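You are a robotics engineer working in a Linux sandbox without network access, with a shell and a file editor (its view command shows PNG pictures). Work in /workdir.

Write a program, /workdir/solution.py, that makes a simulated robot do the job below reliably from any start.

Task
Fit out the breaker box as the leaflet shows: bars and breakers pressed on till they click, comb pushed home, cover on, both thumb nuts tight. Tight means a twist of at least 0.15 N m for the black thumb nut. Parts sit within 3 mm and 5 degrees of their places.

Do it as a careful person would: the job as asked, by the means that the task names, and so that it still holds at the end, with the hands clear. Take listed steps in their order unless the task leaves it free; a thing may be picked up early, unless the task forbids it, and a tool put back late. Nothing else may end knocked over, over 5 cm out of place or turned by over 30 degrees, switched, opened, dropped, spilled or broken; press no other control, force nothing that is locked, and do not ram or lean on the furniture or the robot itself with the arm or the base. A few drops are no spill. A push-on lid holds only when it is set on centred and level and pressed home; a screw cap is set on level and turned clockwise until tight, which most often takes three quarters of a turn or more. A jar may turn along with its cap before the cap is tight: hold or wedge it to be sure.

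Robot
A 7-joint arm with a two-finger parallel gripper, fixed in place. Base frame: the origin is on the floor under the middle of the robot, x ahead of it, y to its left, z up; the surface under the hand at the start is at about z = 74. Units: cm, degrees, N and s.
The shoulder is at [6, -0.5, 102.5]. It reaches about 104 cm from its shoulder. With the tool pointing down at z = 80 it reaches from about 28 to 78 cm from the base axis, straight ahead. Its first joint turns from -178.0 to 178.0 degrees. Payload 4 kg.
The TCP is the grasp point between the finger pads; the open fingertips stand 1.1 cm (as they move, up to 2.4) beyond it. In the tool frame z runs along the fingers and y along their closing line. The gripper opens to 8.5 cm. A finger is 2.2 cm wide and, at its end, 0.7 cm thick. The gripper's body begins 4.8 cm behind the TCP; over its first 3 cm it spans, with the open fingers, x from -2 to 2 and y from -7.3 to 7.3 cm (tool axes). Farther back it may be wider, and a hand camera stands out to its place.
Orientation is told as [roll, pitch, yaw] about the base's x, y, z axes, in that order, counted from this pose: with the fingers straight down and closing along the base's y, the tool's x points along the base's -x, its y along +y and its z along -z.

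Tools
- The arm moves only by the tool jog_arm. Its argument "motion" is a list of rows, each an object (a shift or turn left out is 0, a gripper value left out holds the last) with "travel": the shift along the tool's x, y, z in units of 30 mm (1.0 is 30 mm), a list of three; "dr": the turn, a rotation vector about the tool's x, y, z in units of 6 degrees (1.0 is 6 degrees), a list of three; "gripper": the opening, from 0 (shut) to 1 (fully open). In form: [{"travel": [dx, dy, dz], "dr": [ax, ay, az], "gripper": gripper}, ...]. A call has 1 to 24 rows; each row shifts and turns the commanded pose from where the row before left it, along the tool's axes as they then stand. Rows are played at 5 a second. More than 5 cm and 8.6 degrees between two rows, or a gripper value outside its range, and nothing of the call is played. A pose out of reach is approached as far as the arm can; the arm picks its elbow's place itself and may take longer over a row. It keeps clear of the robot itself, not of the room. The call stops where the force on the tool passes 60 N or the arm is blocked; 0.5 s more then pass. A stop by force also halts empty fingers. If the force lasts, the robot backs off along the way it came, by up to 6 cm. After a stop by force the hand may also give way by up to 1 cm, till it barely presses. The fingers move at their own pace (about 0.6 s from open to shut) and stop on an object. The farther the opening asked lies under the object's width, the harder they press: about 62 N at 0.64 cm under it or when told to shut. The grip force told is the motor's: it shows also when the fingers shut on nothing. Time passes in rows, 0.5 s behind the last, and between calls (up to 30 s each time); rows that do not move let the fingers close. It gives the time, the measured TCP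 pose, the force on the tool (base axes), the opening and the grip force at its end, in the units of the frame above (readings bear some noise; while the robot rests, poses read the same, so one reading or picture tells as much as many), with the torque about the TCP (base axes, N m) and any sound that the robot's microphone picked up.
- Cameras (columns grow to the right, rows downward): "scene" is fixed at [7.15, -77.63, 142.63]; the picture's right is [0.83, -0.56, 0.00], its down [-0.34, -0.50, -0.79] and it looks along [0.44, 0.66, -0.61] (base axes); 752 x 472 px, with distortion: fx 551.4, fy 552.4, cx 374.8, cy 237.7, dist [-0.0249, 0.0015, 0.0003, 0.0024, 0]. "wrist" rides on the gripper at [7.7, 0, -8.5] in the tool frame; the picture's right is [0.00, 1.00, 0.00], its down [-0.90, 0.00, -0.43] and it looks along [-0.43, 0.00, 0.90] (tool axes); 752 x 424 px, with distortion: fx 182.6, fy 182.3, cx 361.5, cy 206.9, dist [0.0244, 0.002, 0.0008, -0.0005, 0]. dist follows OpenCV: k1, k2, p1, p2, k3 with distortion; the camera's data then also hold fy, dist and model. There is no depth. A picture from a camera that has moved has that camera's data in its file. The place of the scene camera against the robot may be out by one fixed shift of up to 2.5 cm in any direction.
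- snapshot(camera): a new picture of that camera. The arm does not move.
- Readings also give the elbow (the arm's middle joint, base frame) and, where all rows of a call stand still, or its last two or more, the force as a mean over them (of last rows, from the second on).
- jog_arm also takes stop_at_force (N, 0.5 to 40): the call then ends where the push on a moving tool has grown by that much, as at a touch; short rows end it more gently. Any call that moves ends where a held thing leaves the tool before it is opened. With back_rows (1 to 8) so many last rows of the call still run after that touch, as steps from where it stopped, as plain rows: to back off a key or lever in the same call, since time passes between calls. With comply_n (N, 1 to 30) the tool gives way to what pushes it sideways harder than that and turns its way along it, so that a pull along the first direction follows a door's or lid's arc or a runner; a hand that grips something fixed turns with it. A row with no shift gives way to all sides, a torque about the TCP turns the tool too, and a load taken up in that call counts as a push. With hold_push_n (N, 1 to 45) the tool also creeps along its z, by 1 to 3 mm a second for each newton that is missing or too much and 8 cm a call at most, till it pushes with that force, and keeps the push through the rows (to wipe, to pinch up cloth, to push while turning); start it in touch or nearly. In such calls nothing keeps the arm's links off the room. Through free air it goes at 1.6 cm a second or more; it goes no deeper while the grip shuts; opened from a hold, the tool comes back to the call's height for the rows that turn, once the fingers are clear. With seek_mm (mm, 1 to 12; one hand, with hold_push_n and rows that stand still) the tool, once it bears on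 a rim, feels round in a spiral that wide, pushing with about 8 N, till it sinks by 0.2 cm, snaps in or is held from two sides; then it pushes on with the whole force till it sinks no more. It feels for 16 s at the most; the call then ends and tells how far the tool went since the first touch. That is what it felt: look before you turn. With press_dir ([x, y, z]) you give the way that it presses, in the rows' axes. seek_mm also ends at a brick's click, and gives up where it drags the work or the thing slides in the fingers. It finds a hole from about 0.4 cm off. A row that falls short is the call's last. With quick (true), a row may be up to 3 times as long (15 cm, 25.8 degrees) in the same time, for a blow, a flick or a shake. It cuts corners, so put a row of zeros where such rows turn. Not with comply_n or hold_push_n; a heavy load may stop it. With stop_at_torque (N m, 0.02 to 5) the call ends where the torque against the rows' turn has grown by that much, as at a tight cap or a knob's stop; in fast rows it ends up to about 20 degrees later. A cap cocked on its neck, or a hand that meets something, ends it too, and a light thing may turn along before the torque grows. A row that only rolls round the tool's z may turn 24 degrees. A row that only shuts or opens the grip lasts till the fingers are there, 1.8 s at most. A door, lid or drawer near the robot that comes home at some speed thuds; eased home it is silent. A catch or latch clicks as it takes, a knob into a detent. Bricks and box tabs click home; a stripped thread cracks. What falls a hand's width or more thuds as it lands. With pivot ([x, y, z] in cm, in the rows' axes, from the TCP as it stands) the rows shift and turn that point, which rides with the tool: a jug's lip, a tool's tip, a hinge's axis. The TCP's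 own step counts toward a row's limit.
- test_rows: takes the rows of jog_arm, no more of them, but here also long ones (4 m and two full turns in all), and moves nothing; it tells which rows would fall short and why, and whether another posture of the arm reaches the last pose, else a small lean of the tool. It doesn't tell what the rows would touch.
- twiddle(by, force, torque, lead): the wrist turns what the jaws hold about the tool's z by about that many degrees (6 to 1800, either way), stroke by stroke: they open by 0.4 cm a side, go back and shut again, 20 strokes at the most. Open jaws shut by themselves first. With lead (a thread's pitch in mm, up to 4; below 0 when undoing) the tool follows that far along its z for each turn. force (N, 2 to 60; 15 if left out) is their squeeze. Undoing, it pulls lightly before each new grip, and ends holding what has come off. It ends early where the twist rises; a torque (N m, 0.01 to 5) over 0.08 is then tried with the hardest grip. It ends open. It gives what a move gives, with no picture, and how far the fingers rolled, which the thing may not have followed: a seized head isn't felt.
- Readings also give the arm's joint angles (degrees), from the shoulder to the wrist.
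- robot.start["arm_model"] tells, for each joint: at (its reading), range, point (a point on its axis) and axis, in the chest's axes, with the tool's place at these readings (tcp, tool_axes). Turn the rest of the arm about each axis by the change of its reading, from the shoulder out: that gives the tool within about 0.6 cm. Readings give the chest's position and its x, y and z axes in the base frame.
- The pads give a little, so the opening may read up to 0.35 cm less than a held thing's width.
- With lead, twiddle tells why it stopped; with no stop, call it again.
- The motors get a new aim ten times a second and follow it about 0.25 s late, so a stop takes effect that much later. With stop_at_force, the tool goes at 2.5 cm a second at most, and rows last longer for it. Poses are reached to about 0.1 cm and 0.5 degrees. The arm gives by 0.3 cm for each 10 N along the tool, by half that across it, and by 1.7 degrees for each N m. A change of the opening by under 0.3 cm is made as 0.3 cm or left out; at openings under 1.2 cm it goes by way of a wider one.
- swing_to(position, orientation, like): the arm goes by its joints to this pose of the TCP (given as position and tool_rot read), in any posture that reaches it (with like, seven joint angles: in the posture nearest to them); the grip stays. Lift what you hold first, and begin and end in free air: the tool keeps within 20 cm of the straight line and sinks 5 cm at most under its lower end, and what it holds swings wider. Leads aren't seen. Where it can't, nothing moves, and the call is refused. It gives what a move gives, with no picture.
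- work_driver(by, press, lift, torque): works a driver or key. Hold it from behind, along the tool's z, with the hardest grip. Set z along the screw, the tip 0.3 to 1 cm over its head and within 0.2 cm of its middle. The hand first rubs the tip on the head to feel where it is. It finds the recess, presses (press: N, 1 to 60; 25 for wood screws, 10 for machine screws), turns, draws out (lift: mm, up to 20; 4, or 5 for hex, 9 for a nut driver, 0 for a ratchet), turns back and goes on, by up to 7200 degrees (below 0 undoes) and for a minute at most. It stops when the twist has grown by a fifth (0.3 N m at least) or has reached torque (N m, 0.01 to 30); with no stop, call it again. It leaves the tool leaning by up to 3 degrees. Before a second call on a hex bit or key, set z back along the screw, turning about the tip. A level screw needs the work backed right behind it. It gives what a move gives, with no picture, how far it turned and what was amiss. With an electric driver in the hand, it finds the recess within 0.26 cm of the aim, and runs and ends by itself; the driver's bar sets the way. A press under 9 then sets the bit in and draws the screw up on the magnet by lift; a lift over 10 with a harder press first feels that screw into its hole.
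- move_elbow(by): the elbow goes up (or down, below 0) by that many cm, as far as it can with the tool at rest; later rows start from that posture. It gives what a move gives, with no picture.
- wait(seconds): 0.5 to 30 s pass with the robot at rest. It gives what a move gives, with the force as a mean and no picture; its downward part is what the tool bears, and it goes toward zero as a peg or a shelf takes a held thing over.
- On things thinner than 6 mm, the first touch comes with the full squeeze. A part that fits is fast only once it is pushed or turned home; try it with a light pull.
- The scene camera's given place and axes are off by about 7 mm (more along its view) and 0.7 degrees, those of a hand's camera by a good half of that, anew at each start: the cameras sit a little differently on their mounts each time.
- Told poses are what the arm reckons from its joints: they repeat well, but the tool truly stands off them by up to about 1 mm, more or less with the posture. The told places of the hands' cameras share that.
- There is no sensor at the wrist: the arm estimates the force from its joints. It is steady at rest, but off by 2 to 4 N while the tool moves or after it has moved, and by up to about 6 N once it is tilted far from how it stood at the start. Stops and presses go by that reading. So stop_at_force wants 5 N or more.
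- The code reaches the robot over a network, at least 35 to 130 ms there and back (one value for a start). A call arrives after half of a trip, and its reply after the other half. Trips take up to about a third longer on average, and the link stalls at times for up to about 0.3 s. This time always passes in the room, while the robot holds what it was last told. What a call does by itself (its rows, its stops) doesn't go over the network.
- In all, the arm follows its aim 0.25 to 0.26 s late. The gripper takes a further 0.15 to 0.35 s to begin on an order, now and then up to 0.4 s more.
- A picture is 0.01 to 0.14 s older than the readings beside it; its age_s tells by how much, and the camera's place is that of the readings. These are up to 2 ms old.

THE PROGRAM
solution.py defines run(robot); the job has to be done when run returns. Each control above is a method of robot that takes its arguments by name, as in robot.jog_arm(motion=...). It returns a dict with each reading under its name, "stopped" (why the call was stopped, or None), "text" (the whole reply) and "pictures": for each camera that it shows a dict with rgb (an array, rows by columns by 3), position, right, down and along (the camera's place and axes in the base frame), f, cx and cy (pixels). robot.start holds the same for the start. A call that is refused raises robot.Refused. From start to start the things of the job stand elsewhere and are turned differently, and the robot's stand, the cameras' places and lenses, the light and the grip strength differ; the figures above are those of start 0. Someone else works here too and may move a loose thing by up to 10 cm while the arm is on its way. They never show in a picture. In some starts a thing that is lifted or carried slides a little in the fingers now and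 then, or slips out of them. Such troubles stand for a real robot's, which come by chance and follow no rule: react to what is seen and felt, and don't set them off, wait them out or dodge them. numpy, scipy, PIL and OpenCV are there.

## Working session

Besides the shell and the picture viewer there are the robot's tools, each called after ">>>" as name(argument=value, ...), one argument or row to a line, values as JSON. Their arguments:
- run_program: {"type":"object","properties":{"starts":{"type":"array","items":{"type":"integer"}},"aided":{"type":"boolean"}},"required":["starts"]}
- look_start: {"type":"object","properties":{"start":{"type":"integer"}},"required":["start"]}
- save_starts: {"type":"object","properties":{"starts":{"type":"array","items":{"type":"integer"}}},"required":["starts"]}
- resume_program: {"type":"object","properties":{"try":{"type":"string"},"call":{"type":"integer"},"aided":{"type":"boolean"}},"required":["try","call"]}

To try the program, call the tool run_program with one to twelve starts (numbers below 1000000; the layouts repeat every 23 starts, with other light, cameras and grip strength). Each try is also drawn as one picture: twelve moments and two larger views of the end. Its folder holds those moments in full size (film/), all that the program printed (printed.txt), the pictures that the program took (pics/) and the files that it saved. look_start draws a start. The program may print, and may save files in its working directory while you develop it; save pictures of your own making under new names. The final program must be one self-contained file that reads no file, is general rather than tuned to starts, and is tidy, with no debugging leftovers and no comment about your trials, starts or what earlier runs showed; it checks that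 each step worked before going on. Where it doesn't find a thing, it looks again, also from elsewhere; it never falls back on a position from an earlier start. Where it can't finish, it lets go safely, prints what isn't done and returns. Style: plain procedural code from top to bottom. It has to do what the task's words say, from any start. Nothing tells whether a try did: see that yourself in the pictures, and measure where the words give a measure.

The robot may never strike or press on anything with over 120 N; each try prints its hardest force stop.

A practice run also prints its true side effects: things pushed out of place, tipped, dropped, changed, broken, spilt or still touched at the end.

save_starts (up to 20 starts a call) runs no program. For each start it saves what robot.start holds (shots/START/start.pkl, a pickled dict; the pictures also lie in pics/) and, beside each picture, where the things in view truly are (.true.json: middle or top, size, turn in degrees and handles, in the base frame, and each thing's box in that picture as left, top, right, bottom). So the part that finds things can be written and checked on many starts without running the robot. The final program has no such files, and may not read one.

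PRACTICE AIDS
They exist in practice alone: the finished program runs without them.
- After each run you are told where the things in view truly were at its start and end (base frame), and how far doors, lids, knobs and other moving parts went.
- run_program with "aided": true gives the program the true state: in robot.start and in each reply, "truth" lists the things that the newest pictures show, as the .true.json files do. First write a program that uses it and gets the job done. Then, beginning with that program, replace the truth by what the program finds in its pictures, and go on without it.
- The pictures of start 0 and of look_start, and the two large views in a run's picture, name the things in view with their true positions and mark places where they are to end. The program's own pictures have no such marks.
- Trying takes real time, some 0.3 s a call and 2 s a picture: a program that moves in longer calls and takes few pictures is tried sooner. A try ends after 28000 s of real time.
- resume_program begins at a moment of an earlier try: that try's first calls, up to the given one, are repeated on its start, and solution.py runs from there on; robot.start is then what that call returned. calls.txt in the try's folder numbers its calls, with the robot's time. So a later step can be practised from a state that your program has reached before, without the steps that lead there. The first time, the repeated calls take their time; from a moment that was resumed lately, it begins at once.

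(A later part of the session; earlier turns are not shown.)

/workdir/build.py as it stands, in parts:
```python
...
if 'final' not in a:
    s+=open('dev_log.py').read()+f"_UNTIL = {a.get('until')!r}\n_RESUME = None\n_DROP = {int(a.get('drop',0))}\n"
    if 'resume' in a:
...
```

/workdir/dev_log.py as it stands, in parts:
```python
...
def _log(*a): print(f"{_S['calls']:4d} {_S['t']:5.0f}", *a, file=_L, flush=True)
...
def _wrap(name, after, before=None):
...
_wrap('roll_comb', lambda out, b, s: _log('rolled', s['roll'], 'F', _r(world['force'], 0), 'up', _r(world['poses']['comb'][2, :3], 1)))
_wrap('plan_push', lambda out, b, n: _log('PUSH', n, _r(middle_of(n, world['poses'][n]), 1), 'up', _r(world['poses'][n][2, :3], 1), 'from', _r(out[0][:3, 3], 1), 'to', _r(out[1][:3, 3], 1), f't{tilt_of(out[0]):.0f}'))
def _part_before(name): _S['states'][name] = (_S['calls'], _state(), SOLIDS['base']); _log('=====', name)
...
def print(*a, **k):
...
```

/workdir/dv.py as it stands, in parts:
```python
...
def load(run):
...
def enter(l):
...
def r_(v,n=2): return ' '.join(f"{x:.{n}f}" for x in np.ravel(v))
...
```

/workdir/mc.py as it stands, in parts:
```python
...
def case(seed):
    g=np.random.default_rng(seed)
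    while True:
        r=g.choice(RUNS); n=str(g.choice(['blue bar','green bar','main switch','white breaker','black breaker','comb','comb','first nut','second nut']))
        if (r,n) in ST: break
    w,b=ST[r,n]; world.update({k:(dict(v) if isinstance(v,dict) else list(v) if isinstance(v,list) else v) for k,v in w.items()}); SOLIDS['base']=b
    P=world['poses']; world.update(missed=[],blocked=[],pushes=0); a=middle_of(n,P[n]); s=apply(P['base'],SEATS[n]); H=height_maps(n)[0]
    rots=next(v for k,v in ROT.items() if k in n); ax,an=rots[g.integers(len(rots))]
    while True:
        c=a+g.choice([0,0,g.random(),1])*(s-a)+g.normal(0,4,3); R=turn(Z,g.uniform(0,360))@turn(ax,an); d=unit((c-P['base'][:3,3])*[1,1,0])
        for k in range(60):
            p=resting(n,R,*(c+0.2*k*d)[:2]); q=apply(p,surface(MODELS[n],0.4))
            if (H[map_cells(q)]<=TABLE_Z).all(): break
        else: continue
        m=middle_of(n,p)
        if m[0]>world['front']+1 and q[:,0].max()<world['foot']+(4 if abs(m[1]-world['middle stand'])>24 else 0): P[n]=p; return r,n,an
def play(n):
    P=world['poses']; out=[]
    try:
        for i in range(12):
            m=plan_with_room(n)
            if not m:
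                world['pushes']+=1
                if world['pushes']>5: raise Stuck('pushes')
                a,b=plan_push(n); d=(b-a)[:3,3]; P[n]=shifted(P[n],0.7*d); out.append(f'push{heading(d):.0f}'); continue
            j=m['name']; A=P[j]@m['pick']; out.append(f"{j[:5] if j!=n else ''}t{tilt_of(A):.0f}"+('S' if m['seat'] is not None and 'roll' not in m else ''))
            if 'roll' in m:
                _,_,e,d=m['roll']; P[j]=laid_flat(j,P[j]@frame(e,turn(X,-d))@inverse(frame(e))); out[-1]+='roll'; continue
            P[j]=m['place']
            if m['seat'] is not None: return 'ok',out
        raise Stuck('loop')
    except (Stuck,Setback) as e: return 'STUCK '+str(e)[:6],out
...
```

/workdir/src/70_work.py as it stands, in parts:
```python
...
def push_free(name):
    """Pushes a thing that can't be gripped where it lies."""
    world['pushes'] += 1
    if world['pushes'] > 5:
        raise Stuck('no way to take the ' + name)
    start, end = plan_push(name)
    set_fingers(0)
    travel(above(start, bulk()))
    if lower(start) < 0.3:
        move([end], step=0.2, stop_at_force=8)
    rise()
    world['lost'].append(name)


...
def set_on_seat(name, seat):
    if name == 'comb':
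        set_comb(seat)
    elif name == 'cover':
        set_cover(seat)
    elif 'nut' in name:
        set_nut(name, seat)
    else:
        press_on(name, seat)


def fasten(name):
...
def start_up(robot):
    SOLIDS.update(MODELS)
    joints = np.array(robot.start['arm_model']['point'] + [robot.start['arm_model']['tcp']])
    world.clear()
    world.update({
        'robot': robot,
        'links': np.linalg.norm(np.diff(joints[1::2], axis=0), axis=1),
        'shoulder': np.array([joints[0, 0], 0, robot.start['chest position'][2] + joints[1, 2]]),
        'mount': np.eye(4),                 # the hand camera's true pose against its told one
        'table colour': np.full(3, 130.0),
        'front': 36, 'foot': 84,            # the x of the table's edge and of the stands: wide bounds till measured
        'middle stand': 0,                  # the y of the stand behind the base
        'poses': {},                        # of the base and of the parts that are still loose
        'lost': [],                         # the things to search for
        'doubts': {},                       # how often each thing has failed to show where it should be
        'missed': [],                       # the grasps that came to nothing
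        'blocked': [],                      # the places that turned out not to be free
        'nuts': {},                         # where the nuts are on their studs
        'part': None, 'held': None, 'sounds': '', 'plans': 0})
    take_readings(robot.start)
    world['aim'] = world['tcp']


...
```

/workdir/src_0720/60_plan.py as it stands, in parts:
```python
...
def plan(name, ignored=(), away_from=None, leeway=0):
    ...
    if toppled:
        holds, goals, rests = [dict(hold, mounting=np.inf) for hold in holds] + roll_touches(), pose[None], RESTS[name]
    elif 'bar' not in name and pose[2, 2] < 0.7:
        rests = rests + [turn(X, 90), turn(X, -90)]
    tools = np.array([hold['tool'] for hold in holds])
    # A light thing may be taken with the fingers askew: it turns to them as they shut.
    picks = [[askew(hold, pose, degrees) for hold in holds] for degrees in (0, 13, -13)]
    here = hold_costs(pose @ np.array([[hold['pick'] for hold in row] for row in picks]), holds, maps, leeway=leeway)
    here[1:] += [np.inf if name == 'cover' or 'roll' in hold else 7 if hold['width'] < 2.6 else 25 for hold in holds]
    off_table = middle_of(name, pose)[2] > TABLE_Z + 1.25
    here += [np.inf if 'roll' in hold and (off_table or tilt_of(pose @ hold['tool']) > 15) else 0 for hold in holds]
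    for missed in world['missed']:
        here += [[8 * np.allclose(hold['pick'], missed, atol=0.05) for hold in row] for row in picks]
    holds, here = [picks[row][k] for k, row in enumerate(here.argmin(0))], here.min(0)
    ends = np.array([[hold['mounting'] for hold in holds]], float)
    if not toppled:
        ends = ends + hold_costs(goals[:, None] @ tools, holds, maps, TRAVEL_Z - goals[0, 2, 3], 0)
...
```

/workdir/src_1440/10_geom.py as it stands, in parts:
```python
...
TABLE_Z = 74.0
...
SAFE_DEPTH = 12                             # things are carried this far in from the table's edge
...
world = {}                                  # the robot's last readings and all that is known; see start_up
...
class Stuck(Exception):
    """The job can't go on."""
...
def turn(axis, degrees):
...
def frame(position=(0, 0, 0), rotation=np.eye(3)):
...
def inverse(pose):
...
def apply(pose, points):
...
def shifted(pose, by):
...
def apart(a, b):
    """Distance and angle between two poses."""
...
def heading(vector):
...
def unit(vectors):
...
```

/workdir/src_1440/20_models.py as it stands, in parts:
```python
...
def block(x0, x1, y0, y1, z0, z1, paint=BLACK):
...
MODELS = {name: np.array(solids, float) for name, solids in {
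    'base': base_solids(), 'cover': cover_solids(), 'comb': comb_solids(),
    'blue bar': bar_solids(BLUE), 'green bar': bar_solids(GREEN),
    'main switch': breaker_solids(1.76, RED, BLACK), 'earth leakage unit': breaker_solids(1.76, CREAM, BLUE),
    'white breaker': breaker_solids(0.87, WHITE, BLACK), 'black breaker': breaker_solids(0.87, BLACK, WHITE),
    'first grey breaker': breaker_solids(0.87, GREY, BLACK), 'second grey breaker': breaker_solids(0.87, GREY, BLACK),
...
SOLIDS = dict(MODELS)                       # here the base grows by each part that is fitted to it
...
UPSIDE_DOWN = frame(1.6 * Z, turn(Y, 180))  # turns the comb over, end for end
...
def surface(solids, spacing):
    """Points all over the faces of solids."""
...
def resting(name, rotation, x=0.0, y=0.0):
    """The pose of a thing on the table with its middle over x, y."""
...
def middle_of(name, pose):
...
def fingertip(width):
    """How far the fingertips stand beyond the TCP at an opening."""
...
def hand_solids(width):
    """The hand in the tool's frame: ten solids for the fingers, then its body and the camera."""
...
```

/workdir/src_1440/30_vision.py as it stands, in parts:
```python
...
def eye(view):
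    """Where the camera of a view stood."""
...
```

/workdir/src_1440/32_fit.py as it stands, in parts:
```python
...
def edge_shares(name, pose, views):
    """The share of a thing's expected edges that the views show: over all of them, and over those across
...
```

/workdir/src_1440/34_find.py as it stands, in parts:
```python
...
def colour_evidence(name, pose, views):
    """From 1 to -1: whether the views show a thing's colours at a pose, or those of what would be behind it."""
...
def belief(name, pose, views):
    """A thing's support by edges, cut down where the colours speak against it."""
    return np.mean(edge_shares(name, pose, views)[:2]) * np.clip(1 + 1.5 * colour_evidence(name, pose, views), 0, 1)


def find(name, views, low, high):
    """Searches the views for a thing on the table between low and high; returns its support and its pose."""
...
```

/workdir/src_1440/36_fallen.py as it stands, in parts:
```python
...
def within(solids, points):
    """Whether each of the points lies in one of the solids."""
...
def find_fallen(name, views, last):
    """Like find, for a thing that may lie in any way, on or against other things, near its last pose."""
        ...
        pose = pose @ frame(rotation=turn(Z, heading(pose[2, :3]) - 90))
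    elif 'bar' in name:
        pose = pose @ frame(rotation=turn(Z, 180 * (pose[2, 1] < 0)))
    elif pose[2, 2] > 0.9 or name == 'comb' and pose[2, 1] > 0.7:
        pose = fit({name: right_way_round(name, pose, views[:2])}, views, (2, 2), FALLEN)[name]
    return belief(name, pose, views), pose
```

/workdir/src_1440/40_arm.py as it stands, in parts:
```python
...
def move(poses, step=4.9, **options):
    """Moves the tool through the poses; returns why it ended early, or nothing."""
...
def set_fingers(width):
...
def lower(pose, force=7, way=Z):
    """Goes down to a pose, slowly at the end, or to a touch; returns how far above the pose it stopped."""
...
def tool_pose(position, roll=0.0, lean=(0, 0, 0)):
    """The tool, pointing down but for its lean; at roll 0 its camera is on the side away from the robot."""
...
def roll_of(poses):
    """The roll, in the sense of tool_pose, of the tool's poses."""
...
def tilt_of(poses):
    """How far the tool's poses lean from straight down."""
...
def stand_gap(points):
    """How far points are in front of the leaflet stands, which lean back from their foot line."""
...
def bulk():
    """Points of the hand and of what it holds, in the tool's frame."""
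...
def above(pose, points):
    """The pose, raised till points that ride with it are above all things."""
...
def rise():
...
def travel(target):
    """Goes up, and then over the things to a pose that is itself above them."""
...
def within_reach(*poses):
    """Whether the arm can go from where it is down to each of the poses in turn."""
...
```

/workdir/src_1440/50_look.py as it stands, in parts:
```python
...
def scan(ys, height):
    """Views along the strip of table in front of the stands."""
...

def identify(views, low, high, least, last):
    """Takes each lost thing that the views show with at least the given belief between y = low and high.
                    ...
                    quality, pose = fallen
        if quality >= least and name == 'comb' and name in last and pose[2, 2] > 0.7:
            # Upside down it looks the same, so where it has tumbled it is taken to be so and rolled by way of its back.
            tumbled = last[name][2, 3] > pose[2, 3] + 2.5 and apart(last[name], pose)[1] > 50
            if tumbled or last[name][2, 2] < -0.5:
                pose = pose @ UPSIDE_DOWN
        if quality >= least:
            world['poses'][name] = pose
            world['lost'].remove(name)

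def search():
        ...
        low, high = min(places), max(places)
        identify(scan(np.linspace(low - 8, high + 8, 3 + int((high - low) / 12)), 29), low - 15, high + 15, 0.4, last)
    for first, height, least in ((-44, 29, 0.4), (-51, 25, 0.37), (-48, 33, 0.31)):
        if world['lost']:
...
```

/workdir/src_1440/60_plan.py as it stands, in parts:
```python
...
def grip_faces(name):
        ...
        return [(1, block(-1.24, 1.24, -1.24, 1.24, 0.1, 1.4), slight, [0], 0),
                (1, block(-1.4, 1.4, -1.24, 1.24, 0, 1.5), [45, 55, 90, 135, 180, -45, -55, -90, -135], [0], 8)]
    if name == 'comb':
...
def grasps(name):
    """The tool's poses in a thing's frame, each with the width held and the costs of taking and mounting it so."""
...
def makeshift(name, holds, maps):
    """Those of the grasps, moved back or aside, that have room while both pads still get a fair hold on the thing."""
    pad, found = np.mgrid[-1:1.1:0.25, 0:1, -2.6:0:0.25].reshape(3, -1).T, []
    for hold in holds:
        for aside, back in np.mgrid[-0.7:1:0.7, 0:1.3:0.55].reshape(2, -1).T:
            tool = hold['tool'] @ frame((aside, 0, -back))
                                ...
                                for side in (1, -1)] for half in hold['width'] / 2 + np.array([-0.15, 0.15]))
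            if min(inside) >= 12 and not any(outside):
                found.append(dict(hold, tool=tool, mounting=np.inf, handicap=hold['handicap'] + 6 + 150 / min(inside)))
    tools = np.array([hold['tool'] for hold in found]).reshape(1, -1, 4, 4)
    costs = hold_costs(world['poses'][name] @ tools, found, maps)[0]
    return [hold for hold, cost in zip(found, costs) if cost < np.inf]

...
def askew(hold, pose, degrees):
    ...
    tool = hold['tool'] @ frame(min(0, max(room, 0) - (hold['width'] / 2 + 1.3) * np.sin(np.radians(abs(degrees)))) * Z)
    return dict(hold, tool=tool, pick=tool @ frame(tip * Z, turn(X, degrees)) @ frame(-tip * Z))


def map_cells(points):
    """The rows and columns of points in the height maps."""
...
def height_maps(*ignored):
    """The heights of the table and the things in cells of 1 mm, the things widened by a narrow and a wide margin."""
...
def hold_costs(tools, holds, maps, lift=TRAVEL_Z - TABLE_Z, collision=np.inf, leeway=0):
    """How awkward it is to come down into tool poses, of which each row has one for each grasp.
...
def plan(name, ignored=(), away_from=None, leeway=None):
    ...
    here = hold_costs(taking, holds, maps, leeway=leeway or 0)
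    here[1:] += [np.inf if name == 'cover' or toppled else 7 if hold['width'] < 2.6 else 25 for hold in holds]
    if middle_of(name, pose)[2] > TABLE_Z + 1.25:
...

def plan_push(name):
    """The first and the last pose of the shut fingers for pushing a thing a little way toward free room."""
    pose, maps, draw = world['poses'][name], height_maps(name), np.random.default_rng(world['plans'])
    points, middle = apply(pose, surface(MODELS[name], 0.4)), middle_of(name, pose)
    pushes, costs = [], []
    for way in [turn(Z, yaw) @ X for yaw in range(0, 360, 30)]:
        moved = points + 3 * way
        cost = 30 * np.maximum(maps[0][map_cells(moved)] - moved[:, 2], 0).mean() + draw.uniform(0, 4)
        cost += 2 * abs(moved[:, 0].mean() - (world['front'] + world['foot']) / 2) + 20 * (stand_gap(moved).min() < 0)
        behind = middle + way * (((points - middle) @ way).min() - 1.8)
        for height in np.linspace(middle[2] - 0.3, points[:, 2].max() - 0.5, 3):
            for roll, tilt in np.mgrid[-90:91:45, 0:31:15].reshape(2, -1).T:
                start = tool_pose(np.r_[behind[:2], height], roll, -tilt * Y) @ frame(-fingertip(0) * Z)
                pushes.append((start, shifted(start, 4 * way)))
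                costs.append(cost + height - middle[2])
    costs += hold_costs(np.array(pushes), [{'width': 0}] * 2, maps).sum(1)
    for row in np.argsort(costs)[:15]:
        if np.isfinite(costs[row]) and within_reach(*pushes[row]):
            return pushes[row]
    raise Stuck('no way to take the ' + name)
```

```bash
cd /workdir; cp -r src src_1600; python - <<'E'
def sub(p,a,b):
    s=open(p).read(); assert s.count(a)==1,(p,a,s.count(a)); open(p,'w').write(s.replace(a,b))
# --- finding
sub('src/34_find.py','''    """A thing's support by edges, cut down where the colours speak against it."""
    return np.mean(edge_shares(name, pose, views)[:2]) * np.clip(1 + 1.5 * colour_evidence(name, pose, views), 0, 1)
''','''    """A thing's support by edges, cut down where the colours speak against it or other things are in its place."""
    points = apply(pose, surface(MODELS[name], 0.45))
    points += 0.3 * unit(middle_of(name, pose) - points)
    clear = 1 if name == 'base' else np.mean(height_maps(name)[0][map_cells(points)] < points[:, 2] + 0.5)
    colours = np.clip(1 + 1.5 * colour_evidence(name, pose, views), 0, 1)
    return np.mean(edge_shares(name, pose, views)[:2]) * colours * clear
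''')
sub('src/36_fallen.py','''    if 'nut' in name:
        pose = pose @ frame(rotation=turn(Z, heading(pose[2, :3]) - 90))
    elif 'bar' in name:
        pose = pose @ frame(rotation=turn(Z, 180 * (pose[2, 1] < 0)))
    elif pose[2, 2] > 0.9 or name == 'comb' and pose[2, 1] > 0.7:
''','''    if 'bar' in name:
        pose = pose @ frame(rotation=turn(Z, 180 * (pose[2, 1] < 0)))
    elif pose[2, 2] > 0.9 or name == 'comb' and pose[2, 1] > 0.7:
''')
sub('src/50_look.py','''        if quality >= least and name == 'comb' and name in last and pose[2, 2] > 0.7:
            # Upside down it looks the same, so where it has tumbled it is taken to be so and rolled by way of its back.
            tumbled = last[name][2, 3] > pose[2, 3] + 2.5 and apart(last[name], pose)[1] > 50
            if tumbled or last[name][2, 2] < -0.5:
                pose = pose @ UPSIDE_DOWN
        if quality >= least:
            world['poses'][name] = pose
''','''        if quality >= least:
            world['poses'][name] = among_look_alikes(name, pose, last.get(name))
''')
sub('src/50_look.py','''def identify(views''','''def among_look_alikes(name, pose, last):
    """Chooses among a thing's poses that look the same.

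    A nut is turned so that its grasps lie level and along the box's walls. A comb that has tumbled is
    taken to be upside down, so that it gets rolled by way of its back.
    """
    if 'nut' in name:
        upward = pose[:3, :3].T @ (Z + 0.03 * world['poses'].get('base', np.eye(4))[:3, 0])
        return pose @ frame(rotation=turn(Z, heading(upward) - 90))
    if name == 'comb' and last is not None and abs(pose[2, 2]) > 0.7:
        upright = pose if pose[2, 2] > 0 else pose @ UPSIDE_DOWN
        tumbled = last[2, 3] > upright[2, 3] + 2.5 and apart(last, upright)[1] > 50
        return upright @ UPSIDE_DOWN if tumbled or last[2, 2] < -0.5 else upright
    return pose


def identify(views''')
sub('src/50_look.py','''        identify(scan(np.linspace(low - 8, high + 8, 3 + int((high - low) / 12)), 29), low - 15, high + 15, 0.4, last)
''','''        views = scan(np.linspace(low - 8, high + 8, 3 + int((high - low) / 12)), 29 - 1.5 * world['pushes'])
        identify(views, low - 15, high + 15, 0.4, last)
''')
# --- planning
sub('src/60_plan.py','''[45, 55, 90, 135, 180, -45, -55, -90, -135], [0], 8)]''','''[45, 55, 90, 135, 180, -45, -55, -90, -135], [0], 8),
                (2, block(-1.24, 1.24, -1.24, 1.24, 0, 1.4), [0, 180], [0], 14)]''')
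sub('src/60_plan.py','''np.inf if name == 'cover' or toppled else 7 if hold['width'] < 2.6 else 25 for hold in holds]''','''np.inf if name == 'cover' or 'roll' in hold else 7 if hold['width'] < 2.6 else 25 for hold in holds]''')
s=open('src/60_plan.py').read(); s=s[:s.index('def plan_push(name):')]+'''def plan_push(name):
    """The first and the last pose of the shut fingers for pushing a thing a little way toward free room, or None."""
    pose, maps, draw = world['poses'][name], height_maps(name), np.random.default_rng(world['plans'])
    points, middle = apply(pose, surface(MODELS[name], 0.4)), middle_of(name, pose)
    crowding = cv2.blur(np.clip(maps[0] - TABLE_Z, 0, 4), (71, 71))
    lean = unit(np.cross(-Z, middle))
    hands = [tool_pose(middle, roll, tilt * lean) @ frame(-fingertip(0) * Z)
             for roll in range(-90, 91, 45) for tilt in range(0, 46, 15)]
    pushes, costs = [], []
    for way, across, _ in [turn(Z, heading(world['poses']['base'][:3, 0]) + yaw).T for yaw in range(0, 360, 15)]:
        moved, (x, y, _) = points + 3 * way, middle + 3 * way
        if x < min(world['front'] + 4, middle[0] - 0.5):
            continue
        cost = 30 * np.maximum(maps[0][map_cells(moved)] - moved[:, 2], 0).mean() + draw.uniform(0, 3)
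        cost += 10 * crowding[map_cells(moved)].mean() - 8 * min(stand_gap(moved).min(), 0)
        cost += 2 * max(world['front'] + SAFE_DEPTH - x, 0) + 4 * max(np.hypot(x, y) - 70, 0)
        for aside in (0, 0.9, -0.9):
            lane = (points - middle)[np.abs((points - middle) @ across - aside) < 1.4]
            behind = way * ((lane @ way).min() - 1.8) + aside * across
            for height in np.linspace(-0.3, lane[:, 2].max() - 0.5, 3):
                starts = [shifted(hand, behind + height * Z) for hand in hands]
                pushes += [(start, shifted(start, 4 * way)) for start in starts]
                costs += [cost + height + 3 * abs(aside)] * len(starts)
    for tools, things in zip(np.array(pushes).swapaxes(0, 1), (height_maps(), maps)):
        costs += hold_costs(tools[:, None], [{'width': 0}], things, leeway=4)[:, 0]
    best = [row for row in np.argsort(costs)[:15] if np.isfinite(costs[row])]
    return next((pushes[row] for row in best if within_reach(*pushes[row])), None)
'''
open('src/60_plan.py','w').write(s)
sub('src/70_work.py','''    """Pushes a thing that can't be gripped where it lies."""
''','''    """Pushes a thing that can't be gripped where it lies, if that can be done, and has it searched for anew."""
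''')
sub('src/70_work.py','''    start, end = plan_push(name)
    set_fingers(0)
    travel(above(start, bulk()))
    if lower(start) < 0.3:
        move([end], step=0.2, stop_at_force=8)
    rise()
''','''    push = plan_push(name)
    if push:
        set_fingers(0)
        travel(above(push[0], bulk()))
        if lower(push[0]) < 0.3:
            move([push[1]], step=0.2, stop_at_force=8)
        rise()
''')
sub('src/70_work.py',"""'sounds': '', 'plans': 0})""","""'sounds': '', 'plans': 0, 'pushes': 0})""")
sub('dev_log.py',"""_wrap('plan_push', lambda out, b, n: _log(""","""_wrap('plan_push', lambda out, b, n: _log('NO PUSH', n) if not out else _log(""")
sub('mc.py',"""                a,b=plan_push(n); d=""","""                pp=plan_push(n)
                if not pp: raise Stuck('no way')
                a,b=pp; d=""")
sub('mc.py',"""P[n]=p; return r,n,an""","""P[n]=among_look_alikes(n,p,None); return r,n,an""")
E
cat > t156.py <<'E'
from dv import *
import dv; dv.within_reach=lambda *p: True
for run,n,i in (('044_start156','comb',63),('044_start157','first nut',64),('044_start157','first nut',54)):
    L=load(run); prev=L[i-1]['world']; V=[enter(l) for l in L[i:i+3]]; SOLIDS['base']=L[i]['base']; world['pushes']=0
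    last=shifted(prev['poses'][n],9*Z)
    if i==64: last=frame([60.75,-22.5,83.5])
    y=last[1,3]; print('flat',find(n,V,np.array([world['front'],y-15]),np.array([world['foot'],y+15]))[0],'fallen',find_fallen(n,V,last)[0])
    identify(V,y-15,y+15,0.4,{n:last}); p=world['poses'][n]; print(run,n,r_(middle_of(n,p),1),'up',r_(p[2,:3],1),'yaw %.0f'%heading(p[:3,0]))
    import mc; mc.world.update(world); mc.SOLIDS.update(SOLIDS); print(mc.play(n),flush=True)
    world['poses'][n]=p; pp=plan_push(n); print('push',pp and (r_(pp[0][:3,3],1),r_(pp[1][:3,3],1),tilt_of(pp[0]),roll_of(pp[0])))
E
export OMP_NUM_THREADS=1 OPENBLAS_NUM_THREADS=1; (timeout 550 python mc.py - 41 55 176 191 212 218 > mc_a.txt 2>&1 &); timeout 550 python t156.py; sleep 45; cat mc_a.txt
```

```text
flat 0.11114343483108642 fallen 0.7097288047533714
044_start156 comb 70.0 43.3 74.8 up 0.0 0.0 1.0 yaw -81
('ok', ['t13S'])
push ('66.7 49.9 77.4', '67.7 46.0 77.4', np.float64(15.000000000000018), np.float64(84.95438909166421))
flat 0.46239377168034285 fallen 0.5631055986416176
044_start157 first nut 57.9 -21.3 75.3 up -0.0 1.0 -0.0 yaw 173
('ok', ['push-175', 't46', 't35', 't0S'])
push ('61.2 -22.0 78.4', '57.2 -22.3 78.4', np.float64(0.0), np.float64(89.54657026295837))
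flat 0.6109587478705736 fallen 0.6474145607059381
044_start157 first nut 66.2 -26.5 74.7 up -0.0 -0.0 -1.0 yaw -175
('ok', ['t45', 't45', 't35', 't0S'])
push ('65.9 -29.3 77.2', '65.6 -25.3 77.2', np.float64(15.000000000000018), np.float64(-42.81570019124959))
41 ok 125 second nut 90 at 64 -27 yaw 62 r70 foot-3.0 inbase 12.6 6.2 push180 push180 push180 push-15 t32 t35 t0S 71s
55 ok 132 first nut 90 at 57 7 yaw -106 r57 foot-11.3 inbase -12.5 -1.5 push15 t2 t35 t0S 63s
176 ok 160 second nut 180 at 49 -12 yaw -0 r50 foot-18.9 inbase 2.7 -9.6 t0 t45 t35 t0S 17s
191 ok 154 second nut 0 at 76 -21 yaw 180 r79 foot-1.9 inbase 12.3 8.7 t13S 23s
212 ok 146 comb 233 at 63 54 yaw -2 r83 foot-15.4 inbase -53.2 -5.4 t40 t0roll t17roll t0S 3s
218 ok 168 second nut 90 at 56 14 yaw 75 r58 foot-16.4 inbase 12.6 6.4 t2 t35 t0S 13s
```

```bash
cd /workdir; cat > t157.py <<'E'
from dv import *
import dv; dv.within_reach=lambda *p: True
L=load('044_start157'); enter(L[64]); SOLIDS['base']=L[64]['base']; n='first nut'; world['pushes']=0; world['lost']=[]
p=world['poses'][n]=resting(n,turn(Z,173)@turn(X,90),57.9,-21.3); maps=height_maps(n)
for h in grasps(n):
    t=p@h['tool']
    if tilt_of(t)<57 and abs(t[2,1])<0.1 and abs(roll_of(t))<100:
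        w=h['width']; shut,wide=hand_solids(w),hand_solids(w+1.2); f=apply(t,surface(np.vstack([shut[:10],wide[:10]]),0.75)); b=apply(t,surface(wide[10:],1.5))
        g=f[:,2]-maps[0][map_cells(f)]; gb=b[:,2]-maps[1][map_cells(b)]; ib=inverse(world['poses']['base'])
        print(w,'t%.0f r%.0f'%(tilt_of(t),roll_of(t)),'way',r_(t[:3,2],1),'fing %.2f'%g.min(),r_(apply(ib,f[g.argmin()])),'body %.2f'%gb.min(),r_(apply(ib,b[gb.argmin()])),hold_costs(t[None,None],[h],maps)[0,0])
print(len(makeshift(n,grasps(n),maps)))
E
export OMP_NUM_THREADS=1 OPENBLAS_NUM_THREADS=1; python t157.py; grep -n "def hand_solids" -A22 src/20_models.py | cut -c1-150; grep -n "nut" src/20_models.py | cut -c1-170
```

```text
2.48 t45 r-79 way -0.1 -0.7 -0.7 fing -5.70 -10.72 -1.41 0.10 body -2.53 -3.87 -0.56 5.37 inf
2.48 t35 r-78 way -0.1 -0.6 -0.8 fing -5.70 -11.12 -4.58 0.10 body -1.47 -4.90 -1.75 6.43 inf
2.48 t0 r-77 way 0.0 -0.0 -1.0 fing -5.70 -10.73 -4.66 0.10 body 0.85 -10.15 -6.31 8.45 inf
2.48 t45 r-75 way 0.1 0.7 -0.7 fing -4.15 -11.07 -0.63 1.66 body 0.91 -26.69 -0.95 0.91 inf
1.4 t0 r13 way 0.0 0.0 -1.0 fing -5.61 -10.43 -1.61 0.19 body 0.68 -5.55 -1.69 8.58 inf
1.4 t30 r13 way -0.5 0.1 -0.9 fing -6.02 -10.73 -3.09 -0.21 body -0.33 -9.49 -7.24 7.27 inf
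1.4 t30 r13 way 0.5 -0.1 -0.9 fing -5.96 -10.56 -2.26 -0.15 body -0.54 -4.87 1.66 6.66 inf
0
127:def hand_solids(width):
128-    """The hand in the tool's frame: ten solids for the fingers, then its body and the camera."""
129-    half, tip = width / 2, fingertip(width)
130-    solids = []
131-    for s in (-1, 1):
132-        solids += [block(-1.1, 1.1, s * half, s * (half + 0.7), tip - 0.65, tip),
133-                   block(-1.1, 1.1, s * half, s * (half + 1.1), tip - 3.9, tip - 0.65),
134-                   block(-1.4, 1.4, s * half, s * (half + 2.1), tip - 4.5, tip - 3.9),
135-                   block(-1.4, 1.4, s * (half + 0.2), s * (half + 3.05), tip - 5.6, tip - 4.5),
136-                   block(-2, 2, s * (half + 0.2), s * (half + 3.05), -6.5, tip - 5.4)]
137-    reach = max(half + 3.05, 6.2)
138-    return np.array(solids + [block(-2, 2, -reach, reach, -9.3, -6), post(0, 0, 4.3, -34, -7.6),
139-                              block(3.8, 10.2, -1.5, 1.5, -13, -7.9), block(0, 7.8, -4.8, 4.8, -18.5, -14),
140-                              block(-6.3, -3.8, -2, 2, -13.5, -8.5)])
141-
58:def nut_solids():
77:    'first nut': nut_solids(), 'second nut': nut_solids()}.items()}
82:    () if name in ('base', 'cover') or 'nut' in name else
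```

```bash
cd /workdir; python - <<'E'
def sub(p,a,b):
    s=open(p).read(); assert s.count(a)==1,(p,a,s.count(a)); open(p,'w').write(s.replace(a,b))
sub('src/60_plan.py','''    """Those of the grasps, moved back or aside, that have room while both pads still get a fair hold on the thing."""''',
'''    """Those of the grasps, moved back, aside or round, that have room while both pads still get a fair hold."""''')
sub('src/60_plan.py','''                found.append(dict(hold, tool=tool, mounting=np.inf, handicap=hold['handicap'] + 6 + 150 / min(inside)))
    tools = np.array([hold['tool'] for hold in found]).reshape(1, -1, 4, 4)
    costs = hold_costs(world['poses'][name] @ tools, found, maps)[0]
''','''                handicap = hold['handicap'] + 6 + 150 / min(inside)
                found += [dict(hold, tool=tool, spin=spin, mounting=np.inf, handicap=handicap + abs(spin))
                          for spin in ((0,) if name == 'cover' else (0, 12, -12))]
    tools = np.array([hold['tool'] @ frame(rotation=turn(Z, hold['spin'])) for hold in found]).reshape(1, -1, 4, 4)
    costs = hold_costs(world['poses'][name] @ tools, found, maps)[0]
''')
sub('src/60_plan.py','''    return dict(hold, tool=tool, pick=tool @ frame(tip * Z, turn(X, degrees)) @ frame(-tip * Z))
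''','''    tipped = frame(tip * Z, turn(Z, hold.get('spin', 0)) @ turn(X, degrees)) @ frame(-tip * Z)
    return dict(hold, tool=tool, pick=tool @ tipped)
''')
E
export OMP_NUM_THREADS=1 OPENBLAS_NUM_THREADS=1; (timeout 570 python mc.py - 41 55 218 > mc_a.txt 2>&1 &); timeout 550 python t157.py | tail -1; timeout 400 python t156.py | grep -v "^flat\|^push";  cat mc_a.txt
```

```text
0
044_start156 comb 70.0 43.3 74.8 up 0.0 0.0 1.0 yaw -81
('ok', ['t13S'])
044_start157 first nut 57.9 -21.3 75.3 up -0.0 1.0 -0.0 yaw 173
('ok', ['push-175', 't46', 't35', 't0S'])
044_start157 first nut 66.2 -26.5 74.7 up -0.0 -0.0 -1.0 yaw -175
('ok', ['t45', 't45', 't35', 't0S'])
41 ok 125 second nut 90 at 64 -27 yaw 62 r70 foot-3.0 inbase 12.6 6.2 push180 push180 push180 push-15 t32 t35 t0S 73s
55 ok 132 first nut 90 at 57 7 yaw -106 r57 foot-11.3 inbase -12.5 -1.5 t2 t35 t0S 30s
218 ok 168 second nut 90 at 56 14 yaw 75 r58 foot-16.4 inbase 12.6 6.4 t2 t35 t0S 11s
```

```bash
cd /workdir; cat >> t157.py <<'E'
print('----')
h=[h for h in grasps(n) if h['width']>2 and tilt_of(p@h['tool'])<3 and abs(roll_of(p@h['tool']))<100][0]
pad=np.mgrid[-1:1.1:0.25, 0:1, -2.6:0:0.25].reshape(3, -1).T
for aside in (-.7,.7):
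  for back in (.55,1.1):
    for spin in (12,-12):
        tool=h['tool']@frame((aside,0,-back)); tips=tool@frame(fingertip(h['width'])*Z)
        ins,out=([within(MODELS[n], apply(tips, pad + side * half * Y)).sum() for side in (1, -1)] for half in h['width'] / 2 + np.array([-0.15, 0.15]))
        t=p@tool@frame(rotation=turn(Z,spin)); w=h['width']; shut,wide=hand_solids(w),hand_solids(w+1.2); f=apply(t,surface(np.vstack([shut[:10],wide[:10]]),0.75)); g=f[:,2]-maps[0][map_cells(f)]
        print(aside,back,spin,int(min(ins)),int(max(out)),'%.2f'%g.min(),r_(apply(ib,f[g.argmin()])),hold_costs(t[None,None],[h],maps)[0,0])
print(MODELS[n].round(2)); print(r_(apply(ib,middle_of(n,p))))
E
export OMP_NUM_THREADS=1 OPENBLAS_NUM_THREADS=1; python t157.py | sed -n '/----/,$p'
```

```text
----
-0.7 0.55 12 10 0 -5.15 -10.50 -4.89 0.65 inf
-0.7 0.55 -12 10 0 -5.15 -9.62 -4.61 0.65 inf
-0.7 1.1 12 6 0 -4.60 -10.50 -4.89 1.20 inf
-0.7 1.1 -12 6 0 -4.60 -9.62 -4.61 1.20 inf
0.7 0.55 12 20 0 -5.15 -10.60 -1.70 0.65 inf
0.7 0.55 -12 20 0 -5.15 -10.99 -4.33 0.65 inf
0.7 1.1 12 12 0 -4.60 -10.60 -1.70 1.20 inf
0.7 1.1 -12 12 0 -4.60 -10.99 -4.33 1.20 inf
[[-1.28  1.28 -1.28  1.28  0.48  1.4   1.    1.  ]
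 [-0.6   0.6  -0.6   0.6   0.    0.48  1.    1.  ]]
-12.02 -2.41 1.28
```

```bash
cd /workdir; sed -i 's/np.mgrid\[-0.7:1:0.7, 0:1.3:0.55\]/np.mgrid[-1.4:1.5:0.7, 0:1.3:0.55]/' src/60_plan.py; grep -n "1.4:1.5:0.7" src/60_plan.py; export OMP_NUM_THREADS=1 OPENBLAS_NUM_THREADS=1; (timeout 570 python mc.py - 41 55 > mc_a.txt 2>&1 &); timeout 400 python t156.py | grep -v "^flat\|^push";  cat mc_a.txt
```

```text
68:        for aside, back in np.mgrid[-1.4:1.5:0.7, 0:1.3:0.55].reshape(2, -1).T:
044_start156 comb 70.0 43.3 74.8 up 0.0 0.0 1.0 yaw -81
('ok', ['t13S'])
044_start157 first nut 57.9 -21.3 75.3 up -0.0 1.0 -0.0 yaw 173
('ok', ['push-175', 't46', 't35', 't0S'])
044_start157 first nut 66.2 -26.5 74.7 up -0.0 -0.0 -1.0 yaw -175
('ok', ['t45', 't45', 't35', 't0S'])
41 ok 125 second nut 90 at 64 -27 yaw 62 r70 foot-3.0 inbase 12.6 6.2 push180 push180 push180 push-15 t32 t35 t0S 73s
55 ok 132 first nut 90 at 57 7 yaw -106 r57 foot-11.3 inbase -12.5 -1.5 t2 t35 t0S 28s
```

```bash
cd /workdir; sed -i 's/for aside in (-.7,.7):/for aside in (.7,1.4):/' t157.py; export OMP_NUM_THREADS=1 OPENBLAS_NUM_THREADS=1; python t157.py | tail -13
```

```text
0
----
0.7 0.55 12 20 0 -5.15 -10.60 -1.70 0.65 inf
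0.7 0.55 -12 20 0 -5.15 -10.99 -4.33 0.65 inf
0.7 1.1 12 12 0 -4.60 -10.60 -1.70 1.20 inf
0.7 1.1 -12 12 0 -4.60 -10.99 -4.33 1.20 inf
1.4 0.55 12 10 0 -5.15 -11.01 -0.92 0.65 inf
1.4 0.55 -12 10 0 0.25 -10.75 -6.53 6.05 13.0
1.4 1.1 12 6 0 -4.60 -11.01 -0.92 1.20 inf
1.4 1.1 -12 6 0 0.80 -10.75 -6.53 6.60 13.0
[[-1.28  1.28 -1.28  1.28  0.48  1.4   1.    1.  ]
 [-0.6   0.6  -0.6   0.6   0.    0.48  1.    1.  ]]
-12.02 -2.41 1.28
```

```bash
cd /workdir; sed -i 's/if min(inside) >= 12 and/if min(inside) >= 10 and/' src/60_plan.py; export OMP_NUM_THREADS=1 OPENBLAS_NUM_THREADS=1; timeout 200 python t156.py | grep -v "^flat\|^push"; (timeout 3000 python mc.py 1000 1200 > mc_a.txt 2>&1 &) ; timeout 3000 python mc.py 2000 2200 > mc_b.txt 2>&1; sleep 60; cat mc_a.txt mc_b.txt | wc -l; grep -h "STUCK\|Error\|push" mc_a.txt mc_b.txt
```

```text
044_start156 comb 70.0 43.3 74.8 up 0.0 0.0 1.0 yaw -81
('ok', ['t13S'])
044_start157 first nut 57.9 -21.3 75.3 up -0.0 1.0 -0.0 yaw 173
('ok', ['t0', 't35', 't0S'])
044_start157 first nut 66.2 -26.5 74.7 up -0.0 -0.0 -1.0 yaw -175
('ok', ['t45', 't45', 't35', 't0S'])
Still running in the background as job /tmp/bash_jobs.1000/d637caec7b69 (pid 6930).
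```

```bash
cd /workdir; sleep 500; cat mc_a.txt mc_b.txt | wc -l; grep -h "STUCK\|Error\|push" mc_a.txt mc_b.txt
```

```text
382
1020 ok 128 comb 233 at 65 38 yaw 176 r76 foot-7.5 inbase -42.4 1.9 push-135 t0roll t0roll t17roll t0S 30s
1033 ok 124 first nut 180 at 54 -1 yaw -0 r54 foot-19.3 inbase -8.3 -9.6 push90 t46 t45 t35 t0S 41s
1111 ok 128 first nut 90 at 54 5 yaw -159 r54 foot-18.8 inbase -8.6 -9.5 push90 t35 t0S 34s
1113 ok 127 second nut 180 at 48 9 yaw -0 r48 foot-19.5 inbase -8.9 -9.4 push90 t0 t45 t35 t0S 28s
1139 ok 162 comb 233 at 73 29 yaw 97 r79 foot-4.6 inbase -38.3 5.4 push-135 push-135 t0roll t0roll t17roll t0S 53s
1185 STUCK pushes 126 comb 233 at 71 41 yaw 76 r82 foot+0.3 inbase -40.8 3.2 push-180 push-90 push-90 push-75 push-90 147s
2008 STUCK pushes 125 second nut 90 at 62 -27 yaw -138 r68 foot-5.4 inbase 12.8 3.7 push-0 push180 push-0 push180 push180 87s
2037 ok 128 second nut 90 at 67 -16 yaw -153 r69 foot-5.5 inbase 12.4 4.0 push180 push180 t47 t35 t0S 34s
2073 STUCK no way 162 second nut 180 at 76 -21 yaw 0 r79 foot-2.0 inbase 12.4 7.9  11s
2077 ok 130 second nut 90 at 65 4 yaw 129 r65 foot-7.8 inbase -12.5 3.7 push2 push17 t1 t35 t0S 41s
2084 ok 124 first nut 90 at 63 -22 yaw 118 r66 foot-10.5 inbase 12.6 -0.7 push-0 push180 push-15 t47 t35 t0S 91s
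2093 STUCK pushes 161 second nut 90 at 59 -30 yaw 52 r66 foot-9.1 inbase 12.4 2.0 push176 push-4 push176 push-4 push176 89s
2127 ok 166 second nut 90 at 69 -6 yaw -144 r69 foot-4.2 inbase 12.4 5.5 push-165 push-165 t47 t35 t0S 33s
```

```bash
cd /workdir; pkill -f mc.py; export OMP_NUM_THREADS=1 OPENBLAS_NUM_THREADS=1; python build.py; timeout 550 python fake.py 24 | tail -5; grep -h "find\|PRINT\|END" /tmp/fk/log.txt | cut -c1-120 | head -20; awk 'length>120{print FILENAME": "FNR}' src/*.py
```

```text
  11     8 find base q0.91 68.5 -9.0 77.8 up 0 0 1 yaw -90
  45    38 find cover q0.74 65.1 -45.8 76.8 up -0 -0 1 yaw 100
  45    38 find comb q0.80 74.9 29.1 74.8 up 0 -0 1 yaw -93
  45    38 find main switch q0.85 71.8 8.7 77.5 up 0 -0 1 yaw -94
  45    38 find earth leakage unit q0.89 73.5 15.0 77.5 up -0 -0 1 yaw -90
  45    38 find blue bar q0.92 56.3 -1.5 74.7 up -0 1 -0 yaw 68
  45    38 find green bar q0.90 68.5 36.7 74.7 up -0 1 -0 yaw -147
  45    38 find first nut q0.73 56.0 -11.3 74.7 up 0 0 1 yaw 0
  45    38 find second nut q0.70 67.4 -24.9 74.7 up -0 -0 1 yaw 0
  45    38 find white breaker q0.85 60.7 17.4 77.6 up 0 -0 1 yaw -93
  45    38 find black breaker q0.79 62.1 12.7 77.5 up 0 -0 1 yaw -88
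  45    38 find first grey breaker q0.88 63.0 23.9 77.5 up 0 -0 1 yaw -118
  45    38 find second grey breaker q0.92 60.2 7.8 77.6 up 0 -0 1 yaw -80
 426   466 find second nut q0.65 56.0 -11.3 74.7 up -0 0 1 yaw -0
 471   504 END real 168 cpu 167
```

```bash
cd /workdir; cat /tmp/bash_jobs.1000/d637caec7b69/stdout | tail -20; cat /tmp/bash_jobs.1000/d637caec7b69/stderr | tail; ls; wc -l src/*.py solution.py; ls runs | tail -15
```

```text
044_start156 comb 70.0 43.3 74.8 up 0.0 0.0 1.0 yaw -81
('ok', ['t13S'])
044_start157 first nut 57.9 -21.3 75.3 up -0.0 1.0 -0.0 yaw 173
('ok', ['t0', 't35', 't0S'])
044_start157 first nut 66.2 -26.5 74.7 up -0.0 -0.0 -1.0 yaw -175
('ok', ['t45', 't45', 't35', 't0S'])
385
1020 ok 128 comb 233 at 65 38 yaw 176 r76 foot-7.5 inbase -42.4 1.9 push-135 t0roll t0roll t17roll t0S 30s
1033 ok 124 first nut 180 at 54 -1 yaw -0 r54 foot-19.3 inbase -8.3 -9.6 push90 t46 t45 t35 t0S 41s
1111 ok 128 first nut 90 at 54 5 yaw -159 r54 foot-18.8 inbase -8.6 -9.5 push90 t35 t0S 34s
1113 ok 127 second nut 180 at 48 9 yaw -0 r48 foot-19.5 inbase -8.9 -9.4 push90 t0 t45 t35 t0S 28s
1139 ok 162 comb 233 at 73 29 yaw 97 r79 foot-4.6 inbase -38.3 5.4 push-135 push-135 t0roll t0roll t17roll t0S 53s
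1185 STUCK pushes 126 comb 233 at 71 41 yaw 76 r82 foot+0.3 inbase -40.8 3.2 push-180 push-90 push-90 push-75 push-90 147s
2008 STUCK pushes 125 second nut 90 at 62 -27 yaw -138 r68 foot-5.4 inbase 12.8 3.7 push-0 push180 push-0 push180 push180 87s
2037 ok 128 second nut 90 at 67 -16 yaw -153 r69 foot-5.5 inbase 12.4 4.0 push180 push180 t47 t35 t0S 34s
2073 STUCK no way 162 second nut 180 at 76 -21 yaw 0 r79 foot-2.0 inbase 12.4 7.9  11s
2077 ok 130 second nut 90 at 65 4 yaw 129 r65 foot-7.8 inbase -12.5 3.7 push2 push17 t1 t35 t0S 41s
2084 ok 124 first nut 90 at 63 -22 yaw 118 r66 foot-10.5 inbase 12.6 -0.7 push-0 push180 push-15 t47 t35 t0S 91s
2093 STUCK pushes 161 second nut 90 at 59 -30 yaw 52 r66 foot-9.1 inbase 12.4 2.0 push176 push-4 push176 push-4 push176 89s
2127 ok 166 second nut 90 at 69 -6 yaw -144 r69 foot-4.2 inbase 12.4 5.5 push-165 push-165 t47 t35 t0S 33s
Terminated                 timeout 3000 python mc.py 2000 2200 > mc_b.txt 2>&1
b1.py
b2.py
back.pkl
base_t.txt
base_tp.txt
base_tr.txt
bj.py
body.py
both.sh
both2.sh
build.py
c0.py
c1.py
c2.py
chk.py
crop.py
dd.py
dev_log.py
dev_survey.py
dr2.py
drops.py
dv.py
e1.py
ed.py
fake.py
feat0.pkl
feat1.pkl
final_040.py
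g1.py
g2.py
g3.py
gfit.py
gt.py
gt0.pkl
gt1.pkl
hid.py
jt.py
lk.py
m1.py
m2.py
m3.py
m4.py
m5.py
m6.py
m7.py
m8.py
m9.py
mc.py
mc_a.txt
mc_b.txt
mc_states.pkl
mf.py
mkback.py
mkdrops.py
mont.py
new_tp.txt
o0.txt
o1.txt
p1.py
picked0.pkl
picked1.pkl
pics
probe.py
rolls.sh
runs
sc1.py
sc2.py
shots
slips.py
solution.py
src
src_0029
src_0330
src_0720
src_1200
src_1440
src_1600
st.py
start0
sv.py
t.py
t156.py
t157.py
t2.py
t3.py
t4.py
t77.py
t77b.py
t81.py
t91.py
tab.py
tb.py
tc.py
tf.py
tf2.py
tf3.py
tf4.py
tp.py
tr.py
ts.py
v
vis0.py
x.py
xlib.py
z.py
    96 src/10_geom.py
   141 src/20_models.py
   184 src/30_vision.py
    82 src/32_fit.py
   182 src/34_find.py
   169 src/36_fallen.py
   190 src/40_arm.py
   138 src/50_look.py
   277 src/60_plan.py
   473 src/70_work.py
  2066 solution.py
  3998 total
043_start155
043_start158
043_start159
044_start146
044_start154
044_start156
044_start157
044_start160
044_start161
044_start162
044_start163
044_start164
044_start165
044_start166
044_start168
```

```bash
cd /workdir; cat build.py; cat chk.py; cat hid.py
```

```text
"""build.py [final] [until=NAME] [resume=RUN:NAME]"""
import sys,glob,pickle,base64,zlib
a=dict((x.split('=')+[''])[:2] for x in sys.argv[1:])
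s=''.join(open(f).read() for f in sorted(glob.glob('src/*.py')))
if 'final' not in a:
    s+=open('dev_log.py').read()+f"_UNTIL = {a.get('until')!r}\n_RESUME = None\n_DROP = {int(a.get('drop',0))}\n"
    if 'resume' in a:
        r,n=a['resume'].split(':'); st=pickle.load(open(f'runs/{r}/looks.pkl','rb'))['states'][n]; print('resume at call',st[0])
        s+=f"import base64 as _b, zlib as _z\n_RESUME = _pk.loads(_z.decompress(_b.b64decode({base64.b64encode(zlib.compress(pickle.dumps(st)))!r})))\n"
if 'script' in a: s+=open(a['script']).read()
open('solution.py','w').write(s); compile(s,'solution.py','exec')
from dv import *
import re
for run in sorted(glob.glob(f'runs/{sys.argv[1]}_*')):
    L=pickle.load(open(run+'/looks.pkl','rb'))['looks']; T={}
    for l in L:
        b=[t for t in l['truth'] if 'base' in t['name']]
        if not b: continue
        B=frame(np.array(b[0]['centre'])-3.8*Z,turn(Z,b[0]['yaw']))
        for t in l['truth']:
            for k,n in TN.items():
                if k in t['name'] and n in('comb','blue bar','green bar','cover'): T[n]=(apply(inverse(B),t['centre'])-SEATS[n]-middle_of(n,np.eye(4)),wrap(2*(t['yaw']-b[0]['yaw']))/2,t['tilt'])
    tw=[re.findall(r'\[([^\]]*)\]',l)[-1].split(',')[-1]+('T' if 'torque asked' in l else '') for l in open(run+'/log.txt') if ' twiddle ' in l]
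    print(run[9:],' | '.join(f"{n[:3]} {r_(v[0])} {v[1]:.0f}" for n,v in sorted(T.items())),''.join('T' if 'T' in x else '.' for x in tw))
"""last picture of each try in which the comb shows (orange), and the last picture"""
import cv2,glob,sys,numpy as np
T=[]
for run in sorted(glob.glob(f'runs/{sys.argv[1]}_*')):
    fs=sorted(glob.glob(run+'/pics/*_wrist.png')); best=None
    for f in fs[::-1]:
        im=cv2.imread(f); h=cv2.cvtColor(im[:300],cv2.COLOR_BGR2HSV)
        m=((h[...,0]>8)&(h[...,0]<20)&(h[...,1]>200)&(h[...,2]>150)).astype(np.uint8); m=cv2.morphologyEx(m,cv2.MORPH_OPEN,np.ones((5,5)))
        n,lab,st,c=cv2.connectedComponentsWithStats(m)
        if n>1 and st[1:,4].max()>300:
            x,y=c[1+st[1:,4].argmax()].astype(int); im=cv2.copyMakeBorder(im,200,200,200,200,0); t=cv2.resize(im[y+200-110:y+200+110,x+200-130:x+200+130],None,fx=1.7,fy=1.7,interpolation=cv2.INTER_CUBIC)
            cv2.putText(t,run[14:]+' '+f[-13:-10],(4,20),0,.7,(0,255,255),2); T.append(t); break
T+=[T[0]*0]*(-len(T)%4); cv2.imwrite('v/hid.png',np.vstack([np.hstack(T[i:i+4]) for i in range(0,len(T),4)]))
```

```bash
cd /workdir; export OMP_NUM_THREADS=1 OPENBLAS_NUM_THREADS=1; pgrep -af "mc.py|fake.py"; python build.py; rm -rf src_1640; cp -r src src_1640
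```

```text
(no output)
```

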